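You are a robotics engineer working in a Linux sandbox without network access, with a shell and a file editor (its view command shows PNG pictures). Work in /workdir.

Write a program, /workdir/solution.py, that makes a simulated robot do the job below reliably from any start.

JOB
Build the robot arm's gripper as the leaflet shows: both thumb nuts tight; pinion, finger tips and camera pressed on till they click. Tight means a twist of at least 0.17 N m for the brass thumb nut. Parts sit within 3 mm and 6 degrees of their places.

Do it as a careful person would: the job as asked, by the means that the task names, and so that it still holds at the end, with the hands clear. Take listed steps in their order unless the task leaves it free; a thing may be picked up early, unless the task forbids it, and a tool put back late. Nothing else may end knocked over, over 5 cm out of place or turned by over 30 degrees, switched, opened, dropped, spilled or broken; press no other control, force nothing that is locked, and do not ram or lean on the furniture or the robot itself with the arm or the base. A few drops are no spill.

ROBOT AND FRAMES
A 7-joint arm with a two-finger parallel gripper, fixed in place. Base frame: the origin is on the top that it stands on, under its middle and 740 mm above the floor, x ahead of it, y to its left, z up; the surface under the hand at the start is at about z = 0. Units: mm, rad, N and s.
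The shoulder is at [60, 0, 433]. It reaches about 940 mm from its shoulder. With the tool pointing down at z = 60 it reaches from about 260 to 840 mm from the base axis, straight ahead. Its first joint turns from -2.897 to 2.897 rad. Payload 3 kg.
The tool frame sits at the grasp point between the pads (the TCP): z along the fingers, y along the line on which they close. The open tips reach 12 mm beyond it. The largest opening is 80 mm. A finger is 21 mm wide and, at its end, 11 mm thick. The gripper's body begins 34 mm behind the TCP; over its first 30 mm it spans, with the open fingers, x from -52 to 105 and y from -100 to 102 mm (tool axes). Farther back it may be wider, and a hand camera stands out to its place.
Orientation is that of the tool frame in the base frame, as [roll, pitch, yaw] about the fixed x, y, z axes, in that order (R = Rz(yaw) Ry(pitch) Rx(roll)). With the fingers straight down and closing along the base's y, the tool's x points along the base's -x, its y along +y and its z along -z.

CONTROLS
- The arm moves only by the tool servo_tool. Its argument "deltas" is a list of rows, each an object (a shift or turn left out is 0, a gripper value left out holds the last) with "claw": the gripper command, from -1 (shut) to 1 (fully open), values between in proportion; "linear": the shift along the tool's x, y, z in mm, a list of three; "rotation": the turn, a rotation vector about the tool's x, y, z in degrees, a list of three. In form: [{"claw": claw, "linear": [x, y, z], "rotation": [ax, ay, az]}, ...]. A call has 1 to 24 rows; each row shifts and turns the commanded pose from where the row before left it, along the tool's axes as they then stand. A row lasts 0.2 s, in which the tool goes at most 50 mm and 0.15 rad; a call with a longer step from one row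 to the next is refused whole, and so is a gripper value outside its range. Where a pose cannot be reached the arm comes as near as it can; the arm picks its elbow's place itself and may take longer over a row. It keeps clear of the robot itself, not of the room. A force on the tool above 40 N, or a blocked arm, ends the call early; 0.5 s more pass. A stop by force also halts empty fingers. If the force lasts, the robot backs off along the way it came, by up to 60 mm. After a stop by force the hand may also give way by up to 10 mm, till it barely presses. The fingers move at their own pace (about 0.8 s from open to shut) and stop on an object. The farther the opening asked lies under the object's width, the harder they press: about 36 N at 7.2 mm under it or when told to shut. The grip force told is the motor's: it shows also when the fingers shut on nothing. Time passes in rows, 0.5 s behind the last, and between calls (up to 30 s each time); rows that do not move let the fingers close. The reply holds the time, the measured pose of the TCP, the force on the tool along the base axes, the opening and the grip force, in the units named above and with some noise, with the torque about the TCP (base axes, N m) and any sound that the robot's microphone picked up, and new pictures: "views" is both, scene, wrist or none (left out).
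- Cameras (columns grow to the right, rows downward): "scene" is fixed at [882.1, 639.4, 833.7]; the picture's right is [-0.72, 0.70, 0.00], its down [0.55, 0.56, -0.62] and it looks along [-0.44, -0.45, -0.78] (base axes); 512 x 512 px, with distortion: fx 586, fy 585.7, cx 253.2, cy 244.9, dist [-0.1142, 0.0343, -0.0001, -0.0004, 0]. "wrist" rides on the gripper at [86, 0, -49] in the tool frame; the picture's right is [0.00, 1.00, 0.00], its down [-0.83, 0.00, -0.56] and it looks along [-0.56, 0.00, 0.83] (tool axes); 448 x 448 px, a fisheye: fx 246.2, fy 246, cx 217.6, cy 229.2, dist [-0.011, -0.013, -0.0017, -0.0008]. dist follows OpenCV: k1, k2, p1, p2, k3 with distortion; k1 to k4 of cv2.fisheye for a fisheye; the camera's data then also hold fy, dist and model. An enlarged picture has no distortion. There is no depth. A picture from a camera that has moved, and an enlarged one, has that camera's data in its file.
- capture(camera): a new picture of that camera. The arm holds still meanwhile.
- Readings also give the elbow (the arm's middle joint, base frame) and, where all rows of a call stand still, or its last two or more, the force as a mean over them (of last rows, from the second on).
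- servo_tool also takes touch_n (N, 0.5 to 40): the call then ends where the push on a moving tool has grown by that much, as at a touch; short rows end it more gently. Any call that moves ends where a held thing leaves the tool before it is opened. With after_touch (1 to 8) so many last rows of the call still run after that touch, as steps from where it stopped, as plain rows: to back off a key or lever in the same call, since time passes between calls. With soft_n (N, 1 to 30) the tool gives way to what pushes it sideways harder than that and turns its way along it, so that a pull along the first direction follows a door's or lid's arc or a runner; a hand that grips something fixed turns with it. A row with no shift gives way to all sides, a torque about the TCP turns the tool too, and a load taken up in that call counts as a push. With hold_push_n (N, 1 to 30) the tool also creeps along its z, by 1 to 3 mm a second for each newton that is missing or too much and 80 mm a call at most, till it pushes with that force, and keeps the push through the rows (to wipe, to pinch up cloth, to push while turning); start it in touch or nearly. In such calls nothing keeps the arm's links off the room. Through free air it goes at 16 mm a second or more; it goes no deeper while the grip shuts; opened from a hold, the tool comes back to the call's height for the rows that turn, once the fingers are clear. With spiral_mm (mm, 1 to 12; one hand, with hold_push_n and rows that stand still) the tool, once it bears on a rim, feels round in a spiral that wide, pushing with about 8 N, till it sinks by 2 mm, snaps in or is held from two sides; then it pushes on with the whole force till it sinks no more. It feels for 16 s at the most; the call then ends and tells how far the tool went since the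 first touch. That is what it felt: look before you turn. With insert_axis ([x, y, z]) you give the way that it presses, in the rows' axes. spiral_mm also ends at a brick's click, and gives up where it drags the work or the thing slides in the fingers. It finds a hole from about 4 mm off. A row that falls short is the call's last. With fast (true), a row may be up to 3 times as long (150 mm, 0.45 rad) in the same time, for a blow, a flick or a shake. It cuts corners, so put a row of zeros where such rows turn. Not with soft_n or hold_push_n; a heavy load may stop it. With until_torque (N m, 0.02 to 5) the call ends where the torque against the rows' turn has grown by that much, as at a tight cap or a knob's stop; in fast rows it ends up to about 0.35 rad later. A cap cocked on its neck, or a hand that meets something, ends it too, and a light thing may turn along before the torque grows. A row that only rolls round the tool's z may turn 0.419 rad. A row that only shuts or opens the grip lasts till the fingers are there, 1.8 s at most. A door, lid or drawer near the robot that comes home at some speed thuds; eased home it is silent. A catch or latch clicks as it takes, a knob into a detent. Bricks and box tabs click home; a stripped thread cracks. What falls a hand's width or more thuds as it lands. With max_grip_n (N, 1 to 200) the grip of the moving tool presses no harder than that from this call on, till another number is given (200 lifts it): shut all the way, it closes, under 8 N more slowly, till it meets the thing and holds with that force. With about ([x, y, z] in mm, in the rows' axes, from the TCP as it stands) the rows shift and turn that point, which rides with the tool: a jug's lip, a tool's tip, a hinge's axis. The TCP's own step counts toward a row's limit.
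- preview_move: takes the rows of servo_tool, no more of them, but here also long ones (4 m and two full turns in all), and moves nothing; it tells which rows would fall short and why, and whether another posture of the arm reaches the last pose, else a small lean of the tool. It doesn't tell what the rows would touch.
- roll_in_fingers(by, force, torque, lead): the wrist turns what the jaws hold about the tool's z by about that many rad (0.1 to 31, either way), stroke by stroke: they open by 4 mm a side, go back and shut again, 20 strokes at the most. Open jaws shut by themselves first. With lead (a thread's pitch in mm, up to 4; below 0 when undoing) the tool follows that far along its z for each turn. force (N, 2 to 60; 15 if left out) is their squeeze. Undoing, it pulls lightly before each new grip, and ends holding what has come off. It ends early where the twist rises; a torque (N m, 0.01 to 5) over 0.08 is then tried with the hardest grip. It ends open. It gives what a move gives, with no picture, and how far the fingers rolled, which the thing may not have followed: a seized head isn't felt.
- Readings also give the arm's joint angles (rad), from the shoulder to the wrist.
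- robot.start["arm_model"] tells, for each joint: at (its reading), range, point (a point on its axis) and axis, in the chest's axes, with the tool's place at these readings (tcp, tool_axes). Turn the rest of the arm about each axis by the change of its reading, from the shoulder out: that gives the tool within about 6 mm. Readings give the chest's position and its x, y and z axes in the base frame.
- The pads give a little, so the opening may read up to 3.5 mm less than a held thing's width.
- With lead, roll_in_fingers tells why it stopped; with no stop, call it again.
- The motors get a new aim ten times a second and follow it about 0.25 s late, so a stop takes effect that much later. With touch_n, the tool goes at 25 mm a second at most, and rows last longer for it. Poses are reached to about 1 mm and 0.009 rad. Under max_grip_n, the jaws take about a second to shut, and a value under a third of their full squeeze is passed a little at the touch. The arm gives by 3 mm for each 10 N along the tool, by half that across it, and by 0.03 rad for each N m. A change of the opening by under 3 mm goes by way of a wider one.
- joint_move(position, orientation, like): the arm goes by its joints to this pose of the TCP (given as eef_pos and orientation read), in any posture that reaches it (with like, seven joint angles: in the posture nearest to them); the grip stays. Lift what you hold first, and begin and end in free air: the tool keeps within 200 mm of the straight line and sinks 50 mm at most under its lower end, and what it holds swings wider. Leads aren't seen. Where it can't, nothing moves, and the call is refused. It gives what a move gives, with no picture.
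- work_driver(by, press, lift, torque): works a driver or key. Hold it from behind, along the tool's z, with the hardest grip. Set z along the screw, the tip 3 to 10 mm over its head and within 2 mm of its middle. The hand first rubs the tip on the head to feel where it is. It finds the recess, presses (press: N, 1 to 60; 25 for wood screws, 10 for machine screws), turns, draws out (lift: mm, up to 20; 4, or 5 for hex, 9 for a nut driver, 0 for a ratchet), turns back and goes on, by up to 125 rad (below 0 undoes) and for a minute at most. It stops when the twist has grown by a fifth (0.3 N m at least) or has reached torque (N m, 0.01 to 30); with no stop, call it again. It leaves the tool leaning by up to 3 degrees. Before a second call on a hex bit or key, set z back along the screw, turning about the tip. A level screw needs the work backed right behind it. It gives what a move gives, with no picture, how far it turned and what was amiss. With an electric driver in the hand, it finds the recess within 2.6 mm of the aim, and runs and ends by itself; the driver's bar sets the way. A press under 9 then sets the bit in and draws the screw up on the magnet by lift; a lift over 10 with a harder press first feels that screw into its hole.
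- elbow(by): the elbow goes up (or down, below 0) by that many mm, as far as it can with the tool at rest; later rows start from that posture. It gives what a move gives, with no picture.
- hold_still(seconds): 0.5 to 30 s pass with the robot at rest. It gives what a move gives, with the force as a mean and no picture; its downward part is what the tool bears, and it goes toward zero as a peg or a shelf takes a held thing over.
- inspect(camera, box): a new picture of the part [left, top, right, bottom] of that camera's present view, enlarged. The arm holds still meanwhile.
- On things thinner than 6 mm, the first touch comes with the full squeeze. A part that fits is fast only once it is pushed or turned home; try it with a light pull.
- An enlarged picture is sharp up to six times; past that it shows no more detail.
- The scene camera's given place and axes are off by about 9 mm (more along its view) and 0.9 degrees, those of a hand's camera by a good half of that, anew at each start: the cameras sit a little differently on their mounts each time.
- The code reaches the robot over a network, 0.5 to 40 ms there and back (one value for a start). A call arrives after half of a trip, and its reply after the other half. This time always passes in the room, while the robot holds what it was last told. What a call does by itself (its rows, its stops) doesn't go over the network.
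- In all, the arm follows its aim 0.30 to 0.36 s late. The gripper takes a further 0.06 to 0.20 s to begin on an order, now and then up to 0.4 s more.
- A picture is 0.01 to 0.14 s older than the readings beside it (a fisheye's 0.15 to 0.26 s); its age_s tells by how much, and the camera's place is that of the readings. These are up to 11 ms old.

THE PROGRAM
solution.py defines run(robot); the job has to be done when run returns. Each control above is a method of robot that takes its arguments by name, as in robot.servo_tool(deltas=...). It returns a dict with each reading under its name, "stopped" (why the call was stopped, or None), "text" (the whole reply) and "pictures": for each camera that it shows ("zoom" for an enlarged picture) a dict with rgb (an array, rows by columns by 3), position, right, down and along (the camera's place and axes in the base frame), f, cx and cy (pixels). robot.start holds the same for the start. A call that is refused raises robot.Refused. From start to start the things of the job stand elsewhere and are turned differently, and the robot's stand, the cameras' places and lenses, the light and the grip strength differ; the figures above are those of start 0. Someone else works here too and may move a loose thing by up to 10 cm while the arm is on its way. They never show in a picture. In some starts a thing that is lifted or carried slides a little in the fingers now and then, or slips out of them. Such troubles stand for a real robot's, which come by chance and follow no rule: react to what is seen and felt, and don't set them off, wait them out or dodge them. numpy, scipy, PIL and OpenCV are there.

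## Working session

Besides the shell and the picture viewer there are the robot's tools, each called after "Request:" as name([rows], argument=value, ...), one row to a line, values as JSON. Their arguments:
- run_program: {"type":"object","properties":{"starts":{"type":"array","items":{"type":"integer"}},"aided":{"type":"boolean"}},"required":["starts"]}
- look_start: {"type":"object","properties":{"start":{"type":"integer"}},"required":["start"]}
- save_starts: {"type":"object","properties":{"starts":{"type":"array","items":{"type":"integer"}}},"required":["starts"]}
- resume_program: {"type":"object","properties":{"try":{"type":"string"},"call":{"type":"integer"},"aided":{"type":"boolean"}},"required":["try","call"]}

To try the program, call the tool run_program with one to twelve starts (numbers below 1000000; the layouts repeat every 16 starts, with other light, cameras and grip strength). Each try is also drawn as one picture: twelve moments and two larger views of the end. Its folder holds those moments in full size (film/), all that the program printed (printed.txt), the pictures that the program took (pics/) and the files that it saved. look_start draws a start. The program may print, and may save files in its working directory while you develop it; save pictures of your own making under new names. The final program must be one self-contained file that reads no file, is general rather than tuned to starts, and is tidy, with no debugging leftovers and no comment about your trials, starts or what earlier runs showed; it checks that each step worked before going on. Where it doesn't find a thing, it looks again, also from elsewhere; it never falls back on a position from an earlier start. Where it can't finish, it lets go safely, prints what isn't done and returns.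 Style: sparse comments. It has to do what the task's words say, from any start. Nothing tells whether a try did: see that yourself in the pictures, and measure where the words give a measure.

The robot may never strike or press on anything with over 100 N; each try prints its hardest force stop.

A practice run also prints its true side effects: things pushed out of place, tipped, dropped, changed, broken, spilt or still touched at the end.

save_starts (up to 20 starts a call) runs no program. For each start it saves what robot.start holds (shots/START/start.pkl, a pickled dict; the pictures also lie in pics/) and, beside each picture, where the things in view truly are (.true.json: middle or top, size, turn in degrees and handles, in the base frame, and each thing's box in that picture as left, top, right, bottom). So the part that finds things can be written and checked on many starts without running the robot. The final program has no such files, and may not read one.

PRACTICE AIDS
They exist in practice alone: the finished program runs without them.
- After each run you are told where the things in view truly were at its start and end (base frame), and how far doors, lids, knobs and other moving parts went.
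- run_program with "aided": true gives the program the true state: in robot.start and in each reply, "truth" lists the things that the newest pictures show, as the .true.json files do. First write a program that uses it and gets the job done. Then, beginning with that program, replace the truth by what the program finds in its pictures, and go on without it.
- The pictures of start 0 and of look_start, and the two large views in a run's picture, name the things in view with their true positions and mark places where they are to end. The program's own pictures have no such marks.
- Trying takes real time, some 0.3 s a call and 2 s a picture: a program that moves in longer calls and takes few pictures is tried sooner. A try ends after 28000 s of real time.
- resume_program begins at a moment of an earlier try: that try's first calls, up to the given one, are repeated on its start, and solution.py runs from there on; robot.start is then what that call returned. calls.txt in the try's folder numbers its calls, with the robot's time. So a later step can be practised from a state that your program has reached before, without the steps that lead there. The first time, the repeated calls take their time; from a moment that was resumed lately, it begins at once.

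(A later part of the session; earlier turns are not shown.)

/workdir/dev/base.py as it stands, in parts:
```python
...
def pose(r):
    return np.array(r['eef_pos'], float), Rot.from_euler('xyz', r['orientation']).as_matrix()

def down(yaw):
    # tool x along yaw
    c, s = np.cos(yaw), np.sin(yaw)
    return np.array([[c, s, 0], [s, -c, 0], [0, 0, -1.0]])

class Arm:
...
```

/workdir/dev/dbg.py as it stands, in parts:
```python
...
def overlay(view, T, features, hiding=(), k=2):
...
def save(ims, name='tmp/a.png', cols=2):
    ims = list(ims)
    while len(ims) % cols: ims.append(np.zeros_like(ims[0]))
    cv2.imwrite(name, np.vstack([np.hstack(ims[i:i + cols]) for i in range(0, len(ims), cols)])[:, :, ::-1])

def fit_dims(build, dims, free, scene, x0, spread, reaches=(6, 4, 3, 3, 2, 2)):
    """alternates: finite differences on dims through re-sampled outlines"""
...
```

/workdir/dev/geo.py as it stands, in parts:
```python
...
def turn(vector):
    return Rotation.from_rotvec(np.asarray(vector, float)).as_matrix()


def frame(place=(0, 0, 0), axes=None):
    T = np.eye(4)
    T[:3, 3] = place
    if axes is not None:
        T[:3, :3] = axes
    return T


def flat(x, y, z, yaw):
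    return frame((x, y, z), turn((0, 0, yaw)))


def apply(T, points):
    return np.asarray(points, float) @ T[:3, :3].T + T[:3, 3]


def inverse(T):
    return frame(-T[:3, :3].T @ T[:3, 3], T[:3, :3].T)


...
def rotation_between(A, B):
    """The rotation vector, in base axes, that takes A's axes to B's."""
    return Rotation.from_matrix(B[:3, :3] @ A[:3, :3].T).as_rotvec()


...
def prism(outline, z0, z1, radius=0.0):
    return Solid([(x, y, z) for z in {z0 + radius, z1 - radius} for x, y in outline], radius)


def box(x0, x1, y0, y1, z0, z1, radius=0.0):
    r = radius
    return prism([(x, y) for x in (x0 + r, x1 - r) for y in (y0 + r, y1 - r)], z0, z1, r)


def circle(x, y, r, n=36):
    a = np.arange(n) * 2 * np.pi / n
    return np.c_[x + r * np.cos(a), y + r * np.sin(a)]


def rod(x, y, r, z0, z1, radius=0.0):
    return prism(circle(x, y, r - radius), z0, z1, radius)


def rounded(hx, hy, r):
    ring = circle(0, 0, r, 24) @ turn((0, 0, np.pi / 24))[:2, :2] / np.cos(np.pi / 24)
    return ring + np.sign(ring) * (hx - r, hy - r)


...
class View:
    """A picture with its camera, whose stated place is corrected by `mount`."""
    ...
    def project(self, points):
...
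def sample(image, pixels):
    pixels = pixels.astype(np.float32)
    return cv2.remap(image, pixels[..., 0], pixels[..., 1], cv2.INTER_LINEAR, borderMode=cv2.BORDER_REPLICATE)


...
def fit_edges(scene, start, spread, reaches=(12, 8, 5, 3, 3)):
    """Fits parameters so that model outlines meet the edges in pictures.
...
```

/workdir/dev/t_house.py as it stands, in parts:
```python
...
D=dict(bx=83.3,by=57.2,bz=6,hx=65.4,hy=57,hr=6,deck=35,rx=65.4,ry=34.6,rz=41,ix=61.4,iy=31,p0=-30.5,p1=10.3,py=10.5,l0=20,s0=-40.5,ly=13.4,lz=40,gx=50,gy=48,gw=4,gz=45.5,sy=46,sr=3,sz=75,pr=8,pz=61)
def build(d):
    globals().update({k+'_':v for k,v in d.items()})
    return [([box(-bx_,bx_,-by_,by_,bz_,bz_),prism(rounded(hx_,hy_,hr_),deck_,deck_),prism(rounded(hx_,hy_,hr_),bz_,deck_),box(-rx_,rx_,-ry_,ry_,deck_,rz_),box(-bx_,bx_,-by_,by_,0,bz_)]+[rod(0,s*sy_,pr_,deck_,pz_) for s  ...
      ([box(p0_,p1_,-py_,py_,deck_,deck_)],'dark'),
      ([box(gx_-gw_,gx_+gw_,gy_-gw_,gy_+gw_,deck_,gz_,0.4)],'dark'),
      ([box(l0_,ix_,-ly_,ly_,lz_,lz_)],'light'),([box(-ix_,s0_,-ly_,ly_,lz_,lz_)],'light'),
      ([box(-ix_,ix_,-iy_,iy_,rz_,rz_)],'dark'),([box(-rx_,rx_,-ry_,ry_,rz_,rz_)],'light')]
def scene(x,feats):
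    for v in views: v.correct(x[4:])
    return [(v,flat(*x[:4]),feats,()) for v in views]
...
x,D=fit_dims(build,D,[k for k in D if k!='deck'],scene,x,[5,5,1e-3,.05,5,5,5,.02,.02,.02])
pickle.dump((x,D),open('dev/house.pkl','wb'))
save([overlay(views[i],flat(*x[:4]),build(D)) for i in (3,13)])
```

```bash
cd /workdir; P=$(ls -d runs/* | tail -1); cp $P/views.pkl dev/views10.pkl; cat > dev/t_steps.py <<'EOF'
import sys; sys.path.insert(0,'dev')
from dbg import *
np.set_printoptions(suppress=True,linewidth=200)
src=open('dev/t_house.py').read(); exec(src[src.index('def build'):src.index('def scene')])
x,D=pickle.load(open('dev/house.pkl','rb')); F=build(D); H=flat(*x[:4])
V=pickle.load(open('dev/views10.pkl','rb'))
mount=frame([86,0,-49],np.array([[0,1,0],[-.8275,0,-.5614],[-.5614,0,.8275]]).T)
T0=frame([510,190,150],np.diag([-1.,1,-1]))
for t,z,p,o,q in V:
    v=View(z,x[4:]); base=v.pose.copy(); tool=v.stated@inverse(mount); rel=inverse(tool)@base
    def true(y): return frame(tool[:3,3]+y[:3],turn(y[3:])@tool[:3,:3])
    def scene(y):
        v.pose=true(y)@rel; return [(v,H,F,())]
    y,m,sd=fit_edges(scene,np.zeros(6),[3,3,3,.02,.02,.02],(5,3,3))
    R=frame(p,Rotation.from_euler('xyz',o).as_matrix())
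    print(t,'read',np.round(R[:3,3]-T0[:3,3],1),(rotation_between(T0,R)*1e3).round(1),'cam',(tool[:3,3]-T0[:3,3]).round(1),(rotation_between(T0,tool)*1e3).round(1),'pic-cam',y[:3].round(1),(y[3:]*1e3).round(1),np.degrees(q).round(1))
EOF
python3 dev/t_steps.py
```

```text
a read [0.3 0.5 1.1] [-1.6  1.  -0.6] cam [ 0.4 -0.2  0.2] [-0.7  1.9 -0.3] pic-cam [-0.5 -0.5  0.5] [-0.6  2.8 -1.3] [ 16.3  22.6   5.6 138.2  -6.7  19.5  27.8]
h read [0.2 0.3 1. ] [ 0.6 -0.  -0.6] cam [ 0.4 -0.4  0.1] [ 0.6  0.7 -0.5] pic-cam [ 0.1 -0.   0.4] [ 1.5  0.7 -0.9] [ 16.2  22.6   5.7 138.3  -6.6  19.3  27.7]
x.3 read [ 0.3  0.5 -0.1] [ 0.6 -0.  -0.6] cam [ 0.7 -0.4 -0.9] [ 0.3  0.6 -0.2] pic-cam [-0.3 -0.1  0.4] [ 1.7  1.4 -1. ] [ 16.2  22.7   5.6 138.3  -6.6  19.2  27.8]
x.3 read [ 0.3  0.5 -0.1] [ 0.6 -0.  -0.6] cam [ 0.7 -0.4 -0.7] [ 0.3  0.5 -0.3] pic-cam [-0.2  0.   0.3] [ 1.8  0.8 -1.2] [ 16.2  22.7   5.6 138.3  -6.6  19.2  27.8]
x.3 read [0.3 0.5 0. ] [ 0.6 -0.  -0.6] cam [ 0.7 -0.4 -0.7] [ 0.3  0.5 -0.3] pic-cam [-0.2  0.   0.3] [ 1.7  0.8 -1.1] [ 16.2  22.7   5.6 138.3  -6.6  19.2  27.8]
x.3 read [ 0.9 -0.4 -0.2] [ 0.6 -0.  -0.6] cam [ 1.3 -1.2 -0.9] [ 0.5  0.7 -0.7] pic-cam [-0.   0.1  0.4] [ 1.3  0.8 -1.3] [ 16.1  22.8   5.6 138.2  -6.6  19.2  27.6]
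x.3 read [ 0.8 -0.3 -0.2] [ 0.6 -0.  -0.6] cam [ 1.3 -1.2 -0.8] [ 0.5  0.6 -0.5] pic-cam [-0.   0.1  0.4] [ 1.5  0.9 -1.3] [ 16.2  22.8   5.6 138.2  -6.6  19.2  27.6]
x.3 read [ 0.8 -0.3 -0.2] [ 0.6 -0.  -0.6] cam [ 1.3 -1.2 -0.8] [ 0.5  0.6 -0.5] pic-cam [-0.   0.1  0.4] [ 1.6  0.9 -1.3] [ 16.1  22.8   5.6 138.2  -6.6  19.2  27.6]
x.3 read [ 1.7  0.5 -0.1] [ 0.6 -0.  -0.6] cam [ 1.8 -0.3 -0.8] [ 0.6  0.6 -0.1] pic-cam [ 0.1 -0.1  0.2] [ 1.1  1.  -1.4] [ 16.2  22.9   5.6 138.   -6.6  19.3  27.7]
x.3 read [1.7 0.4 0. ] [ 0.6 -0.  -0.6] cam [ 1.8 -0.3 -0.7] [ 0.7  0.5 -0.2] pic-cam [ 0.1 -0.1  0.2] [ 1.1  0.9 -1.4] [ 16.2  22.9   5.6 138.   -6.6  19.3  27.7]
y.3 read [1.7 0.4 0. ] [ 0.6 -0.  -0.6] cam [ 1.8 -0.3 -0.7] [ 0.7  0.5 -0.2] pic-cam [ 0.1 -0.1  0.2] [ 1.1  0.9 -1.4] [ 16.2  22.9   5.6 138.   -6.6  19.3  27.7]
y.3 read [2.3 1.2 0. ] [ 0.6 -0.  -0.6] cam [ 2.3  0.5 -0.9] [ 0.4  1.1 -0.5] pic-cam [ 0.2 -0.2  0.3] [ 1.2  0.2 -1.4] [ 16.3  23.    5.6 137.9  -6.6  19.4  27.7]
y.3 read [ 1.6  0.4 -0.3] [ 0.6 -0.  -0.6] cam [ 1.9 -0.3 -1. ] [ 0.4  0.6 -0.5] pic-cam [0.  0.1 0.3] [ 1.6  1.  -0.9] [ 16.2  22.9   5.6 138.   -6.6  19.3  27.7]
y.3 read [ 2.3  1.2 -0.4] [ 0.6 -0.  -0.6] cam [ 2.5  0.5 -0.9] [ 0.5  0.6 -0.4] pic-cam [ 0.1 -0.1  0.2] [ 1.1  0.7 -1.5] [ 16.3  23.    5.6 137.9  -6.6  19.4  27.7]
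y.3 read [ 2.3  1.2 -0.4] [ 0.6 -0.  -0.6] cam [ 2.5  0.4 -0.8] [ 0.5  0.5 -0.4] pic-cam [ 0.1 -0.1  0.2] [ 1.2  0.9 -1.5] [ 16.2  23.    5.6 137.9  -6.6  19.4  27.7]
y.3 read [ 2.4  2.6 -0.4] [ 0.6 -0.  -0.6] cam [ 2.5  1.9 -1. ] [0.3 0.3 0.1] pic-cam [ 0.1 -0.1  0.3] [ 1.1  1.  -1.7] [ 16.4  23.    5.6 137.8  -6.7  19.4  27.9]
y.3 read [ 2.4  2.5 -0.4] [ 0.6 -0.  -0.6] cam [ 2.5  1.8 -1. ] [ 0.4  0.3 -0.2] pic-cam [ 0.1 -0.1  0.3] [ 1.3  0.9 -1.7] [ 16.4  23.    5.6 137.8  -6.6  19.4  27.9]
y.3 read [ 2.4  2.5 -0.4] [ 0.6 -0.  -0.6] cam [ 2.5  1.9 -1. ] [ 0.4  0.3 -0.1] pic-cam [ 0.1 -0.2  0.4] [ 1.1  1.  -1.7] [ 16.4  23.    5.6 137.8  -6.6  19.4  27.9]
rx.15 read [ 2.4  2.5 -0.4] [ 0.6 -0.  -0.6] cam [ 2.5  1.9 -1. ] [ 0.4  0.3 -0.1] pic-cam [ 0.1 -0.2  0.4] [ 1.1  1.  -1.7] [ 16.4  23.    5.6 137.8  -6.6  19.4  27.9]
rx.15 read [ 2.4  2.5 -0.4] [ 0.6 -0.  -0.6] cam [ 2.5  1.8 -1. ] [ 0.4  0.3 -0.1] pic-cam [ 0.1 -0.1  0.3] [ 1.2  1.2 -1.8] [ 16.4  23.    5.6 137.8  -6.6  19.4  27.9]
rx.15 read [ 2.4  2.9 -0.3] [-10.6  -0.    0.4] cam [ 2.5  2.1 -0.9] [-9.9  0.4  0.4] pic-cam [ 0.2 -0.4  0.3] [-0.2  0.8 -2.5] [ 17.2  23.1   5.  137.6  -7.4  19.8  28.7]
rx.15 read [ 2.4  2.9 -0.4] [-10.6  -0.    0.4] cam [ 2.5  2.  -1. ] [-9.6  0.4  0.2] pic-cam [0.1 0.1 0.4] [ 1.2  0.9 -1.3] [ 17.2  23.1   5.  137.6  -7.4  19.8  28.7]
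rx.15 read [ 2.4  2.9 -0.4] [-10.6  -0.    0.4] cam [ 2.5  2.  -1. ] [-9.6  0.4  0.2] pic-cam [0.1 0.1 0.4] [ 1.3  0.9 -1.3] [ 17.2  23.1   5.  137.6  -7.4  19.8  28.7]
rx.15 read [ 2.4  2.9 -0.4] [-10.6  -0.    0.4] cam [ 2.5  2.  -1. ] [-9.6  0.4  0.2] pic-cam [0.1 0.1 0.4] [ 1.4  0.8 -1.2] [ 17.2  23.1   5.  137.6  -7.4  19.8  28.7]
rx.15 read [ 1.6  2.2 -0.4] [-22.6   0.   -0.4] cam [ 1.9  1.7 -1. ] [-22.   -0.1   0.3] pic-cam [-0.1 -0.3  0.3] [ 1.6  0.9 -1. ] [ 18.1  23.    4.2 137.6  -8.2  20.2  29.7]
rx.15 read [ 1.7  2.2 -0.4] [-22.6   0.   -0.4] cam [ 2.   1.7 -1. ] [-21.9  -0.2   0.2] pic-cam [-0.1 -0.3  0.3] [ 1.7  1.  -1. ] [ 18.1  23.    4.2 137.6  -8.2  20.2  29.7]
rz.15 read [ 1.7  2.2 -0.4] [-22.6   0.   -0.4] cam [ 2.   1.7 -1. ] [-21.8  -0.1   0.2] pic-cam [-0.1 -0.3  0.3] [ 1.7  0.9 -1.1] [ 18.1  23.    4.2 137.6  -8.2  20.2  29.7]
rz.15 read [ 1.7  2.2 -0.4] [-22.6   0.   -0.4] cam [ 2.   1.7 -1. ] [-21.9  -0.1   0.2] pic-cam [-0.1 -0.3  0.3] [ 1.7  1.  -1. ] [ 18.1  23.    4.2 137.6  -8.2  20.2  29.7]
rz.15 read [ 1.7  2.2 -0.4] [-22.6   0.1  -8.6] cam [ 1.9  1.5 -1. ] [-21.8   0.2  -8.7] pic-cam [-0.1 -0.   0.3] [ 1.6  0.4 -0.9] [ 18.2  23.    4.1 137.5  -8.1  20.2  30.1]
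rz.15 read [ 1.7  2.2 -0.4] [-22.6   0.1  -8.6] cam [ 1.9  1.5 -1. ] [-21.8   0.2  -8.5] pic-cam [-0.  -0.1  0.3] [ 1.7  0.5 -1. ] [ 18.2  23.    4.1 137.5  -8.1  20.2  30.1]
rz.15 read [ 1.7  2.2 -0.4] [-22.6   0.1  -8.6] cam [ 1.9  1.5 -1. ] [-21.8   0.1  -8.5] pic-cam [-0.  -0.   0.3] [ 1.6  0.6 -1.1] [ 18.2  23.    4.1 137.5  -8.1  20.2  30.1]
rz.15 read [ 1.7  2.2 -0.5] [-22.6   0.2 -17.6] cam [ 1.8  1.5 -1. ] [-21.6   0.3 -17.8] pic-cam [ 0.1 -0.   0.2] [ 1.2  0.8 -1.1] [ 18.3  23.    4.  137.5  -8.   20.2  30.5]
rz.15 read [ 1.7  2.2 -0.5] [-22.6   0.2 -17.6] cam [ 1.8  1.5 -1. ] [-21.6   0.3 -17.5] pic-cam [ 0.1 -0.1  0.2] [ 1.2  0.7 -1.1] [ 18.3  23.    4.  137.5  -8.   20.2  30.5]
rz.15 read [ 1.7  2.2 -0.5] [-22.6   0.2 -17.6] cam [ 1.8  1.5 -1. ] [-21.6   0.3 -17.4] pic-cam [ 0.1 -0.1  0.2] [ 1.2  0.8 -1.1] [ 18.3  23.    4.  137.5  -8.   20.2  30.5]
y.3 read [-0.2  0.6  0.3] [  1.4  -3.8 403.6] cam [0.  0.1 0.1] [  2.3  -3.7 404. ] pic-cam [ 0.1 -0.1 -0.1] [-0.2  1.  -1.5] [ 11.3  22.9   9.9 138.4 -11.6  19.2   8.2]
y.3 read [-0.2  0.8 -0.7] [  1.4  -3.8 403.6] cam [ 0.2  0.  -1.2] [  2.   -3.6 403.9] pic-cam [-0.1  0.1 -0. ] [ 0.3  1.1 -1.5] [ 11.3  23.1   9.8 138.3 -11.7  19.    8.3]
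y.3 read [-0.2  0.8 -0.6] [  1.6  -4.8 403.6] cam [ 0.3  0.  -1.1] [  2.   -3.8 403.9] pic-cam [-0.1  0.1  0. ] [ 0.4  1.6 -1.4] [ 11.3  23.1   9.8 138.3 -11.7  19.    8.3]
y.3 read [-0.4  1.3  0.5] [  1.6  -4.8 403.6] cam [-0.3  0.6 -0. ] [  1.8  -4.3 404.2] pic-cam [-0.1  0.2  0. ] [ 0.5  1.4 -1.8] [ 11.4  22.9   9.9 138.4 -11.7  19.1   8.4]
y.3 read [-0.4  1.1  0.3] [  1.6  -4.8 403.6] cam [-0.4  0.4 -0.1] [  1.8  -4.  404. ] pic-cam [ 0.1  0.2 -0.1] [ 0.5  1.  -1.6] [ 11.4  22.9   9.9 138.4 -11.7  19.1   8.4]
y.3 read [-0.4  1.1  0.4] [  1.6  -4.8 403.6] cam [-0.4  0.4 -0.1] [  1.8  -4.1 404. ] pic-cam [ 0.1  0.2 -0. ] [ 0.4  1.3 -1.5] [ 11.4  22.9   9.9 138.4 -11.7  19.1   8.4]
y.3 read [-1.2  1.9  0.4] [  1.6  -4.8 403.6] cam [-1.1  1.3 -0.3] [  2.2  -3.9 403.7] pic-cam [0.1 0.  0.2] [ 0.1  1.  -1.2] [ 11.5  22.9   9.9 138.5 -11.7  19.1   8.5]
y.3 read [-1.2  1.8  0.4] [  1.6  -4.8 403.6] cam [-1.1  1.2 -0.3] [  2.3  -3.8 403.7] pic-cam [0.1 0.1 0.1] [ 0.1  1.  -1.2] [ 11.5  22.9   9.9 138.5 -11.7  19.1   8.5]
```

```bash
cd /workdir; cat > dev/show2.py <<'EOF'
import sys; sys.path.insert(0,'dev')
from dbg import *
x,D=pickle.load(open('dev/house.pkl','rb'))
V=pickle.load(open('dev/views7.pkl','rb'))
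def ortho(v,T,z,hx,hy,k):
    X,Y=np.meshgrid(np.arange(-hx,hx,1/k),np.arange(hy,-hy,-1/k))
    px=v.project(apply(T,np.c_[X.ravel(),Y.ravel(),np.full(X.size,z)])).reshape(*X.shape,2)
    im=np.clip(sample(v.rgb,px)*1.5,0,255).astype(np.uint8)
    for a in range(-hx,hx+1,5):
        for b in range(-hy,hy+1,5): cv2.circle(im,(int((a+hx)*k),int((hy-b)*k)),2 if a%10==0 and b%10==0 else 1,(255,255,0) if a*b else (255,0,0),-1)
    return im
T=flat(782,255.3,0,np.radians(73))
save([ortho(View(V[i][1],x[4:]),T,z,45,25,9) for z in (24,45,57) for i in (22,28)])
EOF
python3 dev/show2.py
```

```text
(no output)
```

View /workdir/tmp/a.png

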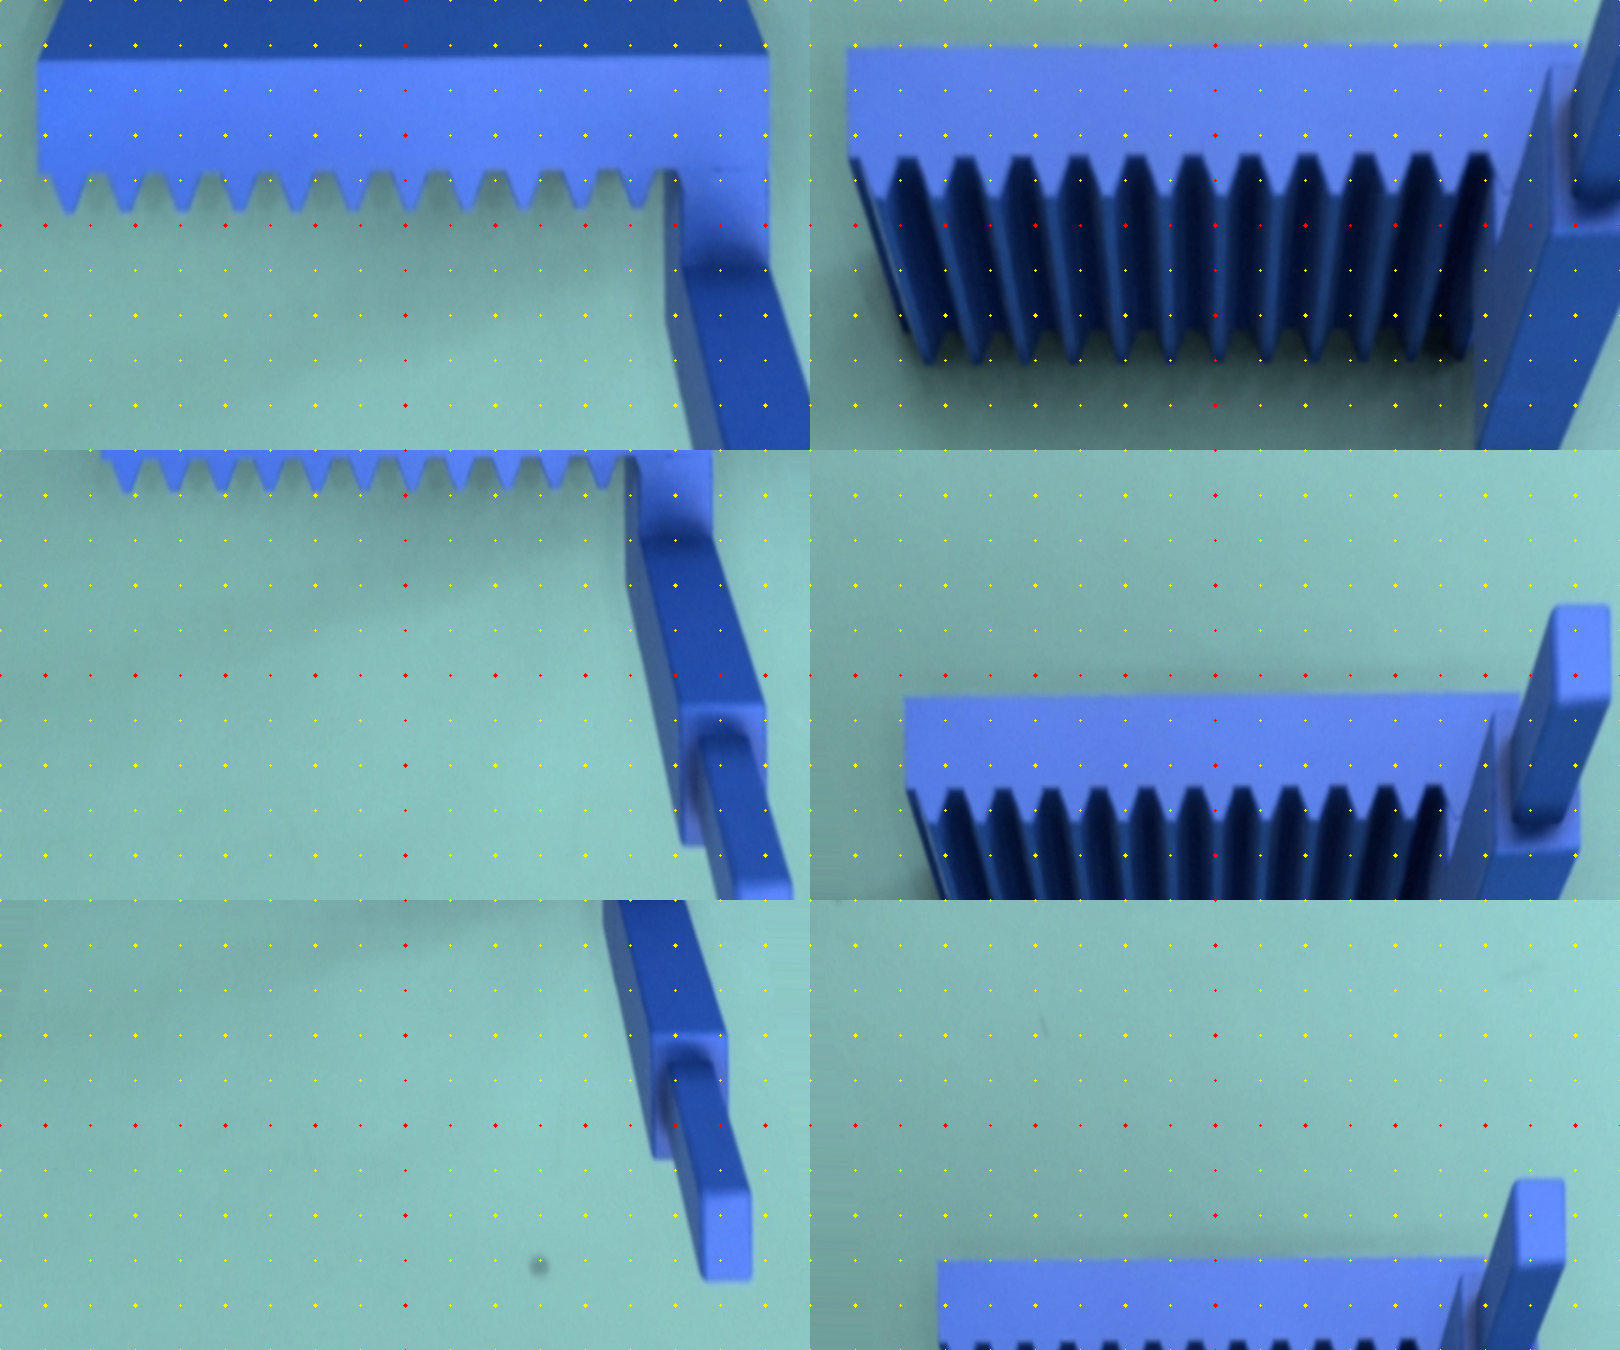

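```bash
cd /workdir; cat > dev/t_parts.py <<'EOF'
import sys; sys.path.insert(0,'dev')
from dbg import *
np.set_printoptions(suppress=True,linewidth=200)
x,D=pickle.load(open('dev/house.pkl','rb')); M=x[4:]
V7=pickle.load(open('dev/views7.pkl','rb')); V4=pickle.load(open('dev/views4.pkl','rb')); V8=pickle.load(open('dev/views8.pkl','rb'))
class N:
    def __init__(s,d): s.__dict__.update(d)
def jaw(d):
    d=N(d)
    S=[box(d.x0,d.x1,d.root,d.back,0,d.h),box(-d.pw,d.x1,-d.py,d.root+1,d.az,d.h),box(-d.pw,d.x1,-d.py,d.py,d.az,d.ph),box(-d.gx,d.gx,-d.gy,d.gy,d.ph-2,d.gh,0.5)]
    for k in range(12):
        c=d.t0+k*2*np.pi
        S.append(prism([(c-d.tw,d.root),(c+d.tw,d.root),(c+d.tt,d.tip),(c-d.tt,d.tip),(c,d.root+2)],0,d.h))
    return [(S,'blue')]
def servo(d):
    d=N(d)
    return [([box(d.x0,d.x1,-d.w,d.w,0,d.h,0.5),box(d.t0,d.t1,-d.tw,d.tw,d.tz0,d.tz1,0.3),rod(0,0,d.br,d.h-1,d.bz)],'dark'),([rod(0,0,d.sr,d.bz-.5,d.sz,0.5)],'warm')]
def tip(d):
    d=N(d); return [([box(-d.a,d.a,-d.b,d.b,0,d.h,d.r)],'warm')]
def cam(d):
    d=N(d); return [([box(-d.a,d.a,-d.a,d.a,0,d.h,d.r),rod(0,0,d.lr,d.h-1,d.lz,0.5)],'green')]
def cam2(d):
    d=N(d); return [([box(-d.a,d.a,-d.a,d.a,0,d.h,d.r),rod(0,0,d.lr,d.h-1,d.lz,0.5)],'dark'),([rod(0,0,d.lr,d.h-.5,d.lz,0.5)],'ungreen')]
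def nut(d):
    d=N(d); return [([rod(0,0,d.r,d.z0,d.h)],'warm'),([rod(0,0,d.hr,d.h,d.h)],'dark')]
def pinion(d):
    d=N(d); S=[rod(0,0,d.r,d.z0,d.h)]
    for k in range(16):
        R=turn((0,0,k*np.pi/8))[:2,:2]
        S.append(prism(np.array([(d.r-1,-d.w0),(d.r-1,d.w0),(16,d.w1),(16,-d.w1),(d.R,d.w2),(d.R,-d.w2)])@R.T,d.z0,d.h))
    return [(S,'warm')]
def plate(d):
    d=N(d); return [([prism(rounded(d.a-.5,d.b-.5,d.r-.5),0,d.h,0.5),box(-d.ba,d.ba,-d.bb,d.bb,0,d.bh,1)],'dark')]
old=View.ink
def ink(s,n):
    return -old(s,'green') if n=='ungreen' else old(s,n)
View.ink=ink
def go(build,dims,pics,pose,fixed=()):
    views=[View(p,M) for p in pics]
    sc=lambda x,f:[(v,flat(x[0],x[1],0,x[2]),f,()) for v in views]
    x,m,sd=fit_edges(lambda x:sc(x,build(dims)),[pose[0],pose[1],np.radians(pose[2])],[3,3,.05],(20,12,8,5))
    x,d=fit_dims(build,dims,[k for k in dims if k not in fixed],sc,x,[1,1,.02],(10,7,5,4,3,3))
    return [overlay(v,flat(x[0],x[1],0,x[2]),build(d),k=1) for v in views][:4]
sm=[v[1] for v in V8 if v[0]=='small']
g4=lambda k:[v[1] for v in V4 if v[0]==k]; g7=lambda k:[v[1] for v in V7 if v[0]==k]
ims=[]
o=apply(flat(782,255.3,0,np.radians(73.3)),(35.8,-11.4,0))
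ims+=go(jaw,dict(x0=-76.4,x1=4.7,root=18.4,back=30.8,h=23,pw=4.7,py=8,az=6,ph=45,gx=2.8,gy=5,gh=57,t0=-73.1,tw=2.2,tt=.6,tip=13.9),g7('jaw')+g4('jaw'),(o[0],o[1],73.3),['x1'])
for yaw in (78,):
    o=apply(flat(559,327.3,0,np.radians(yaw)),(-10,0,0))
    ims+=go(servo,dict(x0=-30,x1=10,w=10,h=36,t0=-37,t1=17,tw=9.5,tz0=26,tz1=28.5,br=6.3,bz=38.5,sr=3,sz=46),g7('servo')+g4('servo'),(o[0],o[1],yaw+180))
ims+=go(tip,dict(a=7.5,b=10,h=23,r=1.5),sm[0::3]+g4('tip'),(355,290.3,-165))
ims+=go(cam2,dict(a=9,h=21,r=1.5,lr=6.5,lz=28),sm[1::3]+g4('cam'),(438,313.3,-22))
ims+=go(nut,dict(r=12.2,z0=0,h=14,hr=3.6),sm[2::3]+g4('nut'),(372,336.3,0))
ims+=go(pinion,dict(r=13.5,R=18,w0=1.7,w1=1.3,w2=.5,z0=0,h=11),g4('pinion'),(502,73.3,-92))
ims+=go(plate,dict(a=19,b=57,r=8,h=4,ba=8,bb=14,bh=16),[V7[i][1] for i in (40,43,38)],(145,197.3,-3))
save(ims,cols=5)
im=cv2.imread('tmp/a.png'); cv2.imwrite('tmp/a.png',cv2.resize(im,None,fx=.8,fy=.8,interpolation=cv2.INTER_AREA))
EOF
time python3 dev/t_parts.py
```

```text
matched 0.79 mad 0.49 x [803.6373 285.9434   1.283 ] sd [0.0529 0.0481 0.0015]
x0=-76.08(0.10) root=19.17(0.14) back=30.82(0.09) h=25.28(0.07) pw=4.98(0.09) py=7.84(0.06) az=15.56(0.12) ph=44.61(0.18) gx=2.84(0.09) gy=4.96(0.09) gh=57.71(0.13) t0=-72.69(0.07) tw=1.91(0.15) tt=0.27(0.11) tip=14.27(0.09)
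matched 0.69 mad 0.82 x [556.659  317.3464   4.5093] sd [0.0288 0.0411 0.0023]
x0=-29.89(0.06) x1=9.84(0.06) w=9.62(0.04) h=38.36(0.06) t0=-37.07(0.07) t1=17.02(0.07) tw=9.68(0.07) tz0=28.83(0.12) tz1=30.65(0.10) br=6.30(1.00) bz=40.62(0.14) sr=2.99(0.04) sz=47.08(0.12)
matched 0.66 mad 0.87 x [354.6173 290.6488  -2.885 ] sd [0.0195 0.0216 0.005 ]
a=7.50(0.03) b=9.95(0.03) h=24.39(0.07) r=2.07(0.11)
matched 0.65 mad 0.95 x [438.0616 313.249   -0.3545] sd [0.0182 0.0168 0.0088]
a=8.90(0.07) h=23.35(0.06) r=1.63(0.22) lr=6.50(0.03) lz=28.61(0.06)
matched 0.44 mad 1.74 x [372.4637 336.8263  -0.0282] sd [0.025  0.0229 0.02  ]
r=12.17(0.03) z0=5.50(0.09) h=14.90(0.06) hr=3.67(0.03)
matched 0.58 mad 0.64 x [501.6944  73.2435  -1.6104] sd [0.0172 0.0241 0.001 ]
r=13.55(0.04) R=17.77(0.04) w0=1.74(0.08) w1=1.31(0.07) w2=0.46(0.07) z0=3.14(0.20) h=12.63(0.17)
matched 0.68 mad 0.55 x [143.4737 195.1809  -0.0538] sd [0.2126 0.2016 0.0055]
a=19.90(0.22) b=58.27(0.22) r=9.67(0.54) h=3.50(0.59) ba=8.00(1.00) bb=14.00(1.00) bh=16.00(1.00)
real	0m22.394s
user	0m21.868s
sys	0m0.542s
```

View /workdir/tmp/a.png

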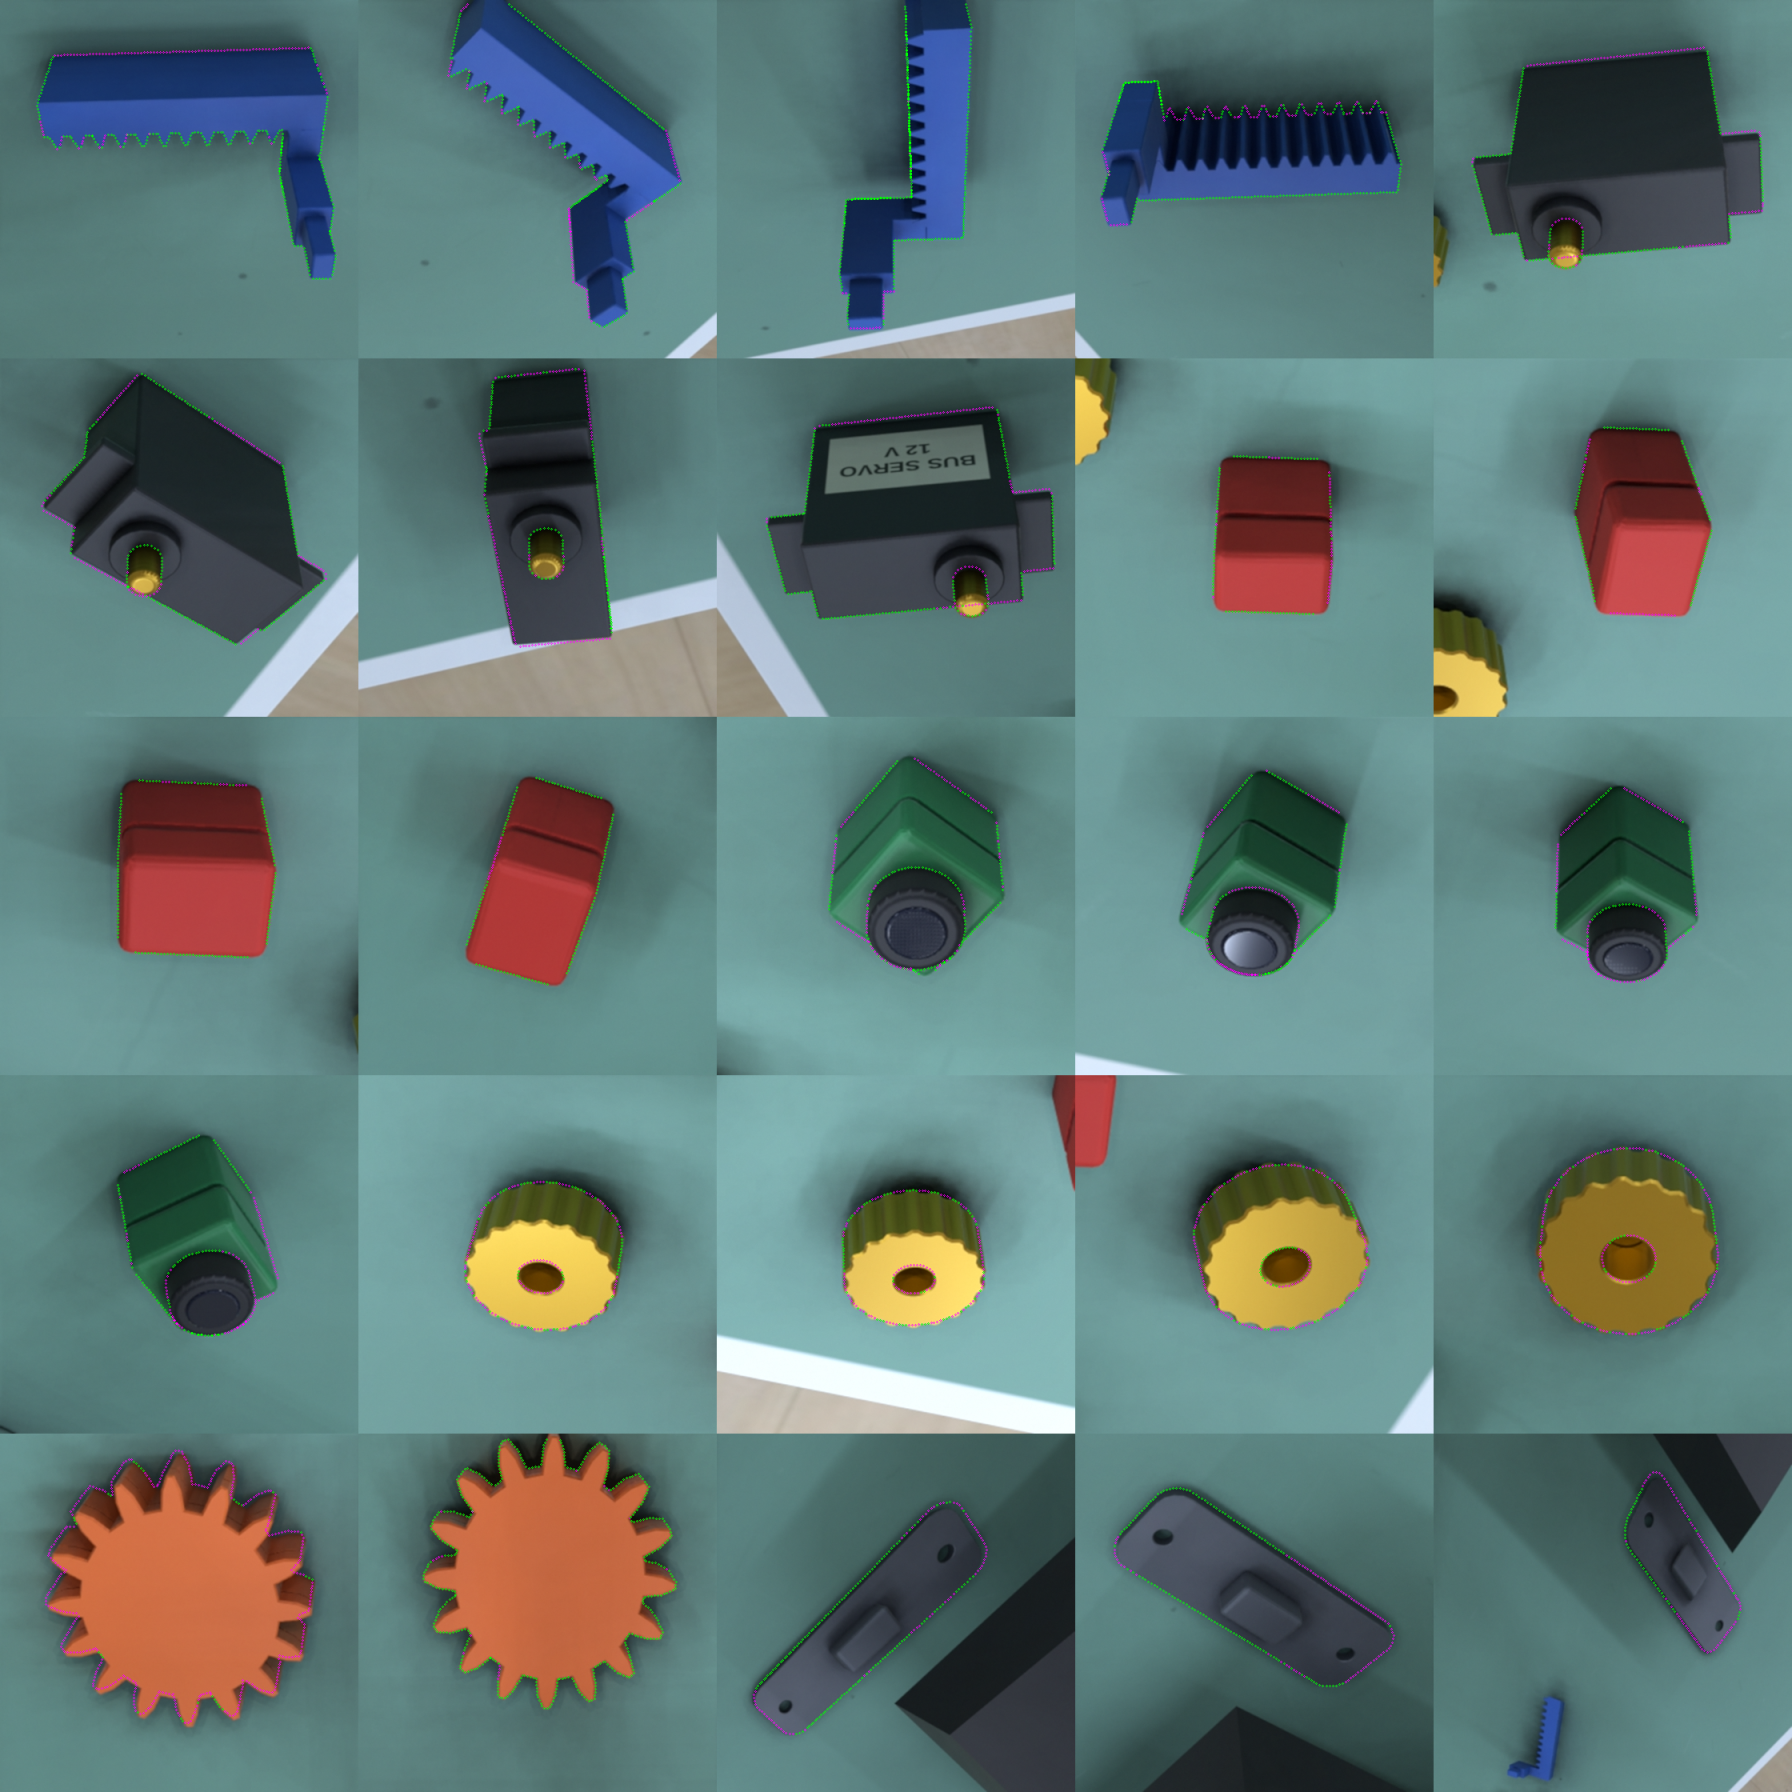

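```bash
cd /workdir; cat > dev/show3.py <<'EOF'
import sys; sys.path.insert(0,'dev')
from dbg import *
x,D=pickle.load(open('dev/house.pkl','rb'))
V=pickle.load(open('dev/views7.pkl','rb'))
def ortho(v,z,x0=-260,x1=300,y0=-260,y1=300,k=1.0):
    X,Y=np.meshgrid(np.arange(x0,x1,1/k),np.arange(y1,y0,-1/k))
    px=v.project(np.c_[X.ravel(),Y.ravel(),np.full(X.size,z)]).reshape(*X.shape,2)
    im=np.clip(sample(v.rgb,px)*1.5,0,255).astype(np.uint8)
    for a in range(-250,x1,50):
        for b in range(-250,y1,50): cv2.circle(im,(int((a-x0)*k),int((y1-b)*k)),2 if a%100==0 and b%100==0 else 1,(255,255,0) if a*b else (255,0,0),-1)
    return im
S=lambda s:View(pickle.load(open(f'shots/{s}/start.pkl','rb'))['pictures']['scene'])
save([ortho(View(V[42][1],x[4:]),100),ortho(View(V[39][1],x[4:]),100),ortho(S(0),100),ortho(S(2),100),ortho(S(3),100),ortho(S(15),100)],cols=3)
EOF
python3 dev/show3.py
cat dev/base.py > solution.py; cat >> solution.py <<'EOF'

def run(robot):
    a = Arm(robot)
    a.go([330, 300, 200], down(np.pi * 1.25))
    def pv(*ways):
        p0, R0 = a.p, a.R; rows = []
        for p, R in ways:
            rows.append({'linear': (R0.T @ (np.array(p) - p0)).tolist(), 'rotation': np.degrees(Rot.from_matrix(R0.T @ R).as_rotvec()).tolist()}); p0, R0 = np.array(p), R
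        r = robot.preview_move(deltas=rows)
        print(ways[-1][0], r['text'])
    az = np.radians(58); u = np.array([np.cos(az), np.sin(az), 0]); t = np.array([-u[1], u[0], 0])
    for rel in (0, 90, 179):
      for tilt in (0, 20, 40):
        for r in (160, 200, 240):
            R = Rot.from_rotvec(t * np.radians(tilt)).as_matrix() @ down(np.pi + az + np.radians(rel))
            P = np.array([60, 0, 20]) + u * r
            print(rel, tilt, r, end=' ')
            pv((np.array([60, 0, 100]) + u * 350, R), (P.round(), R))
    for tilt in (0, 15, 30, 45):
        for r in (770, 800, 830, 850):
            R = Rot.from_rotvec(-t * np.radians(tilt)).as_matrix() @ down(np.pi + az)
            print(tilt, r, end=' ')
            pv((np.array([60, 0, 100]) + u * 600, R), ((np.array([60, 0, 25]) + u * r).round(), R))
EOF
```

```text
(no output)
```

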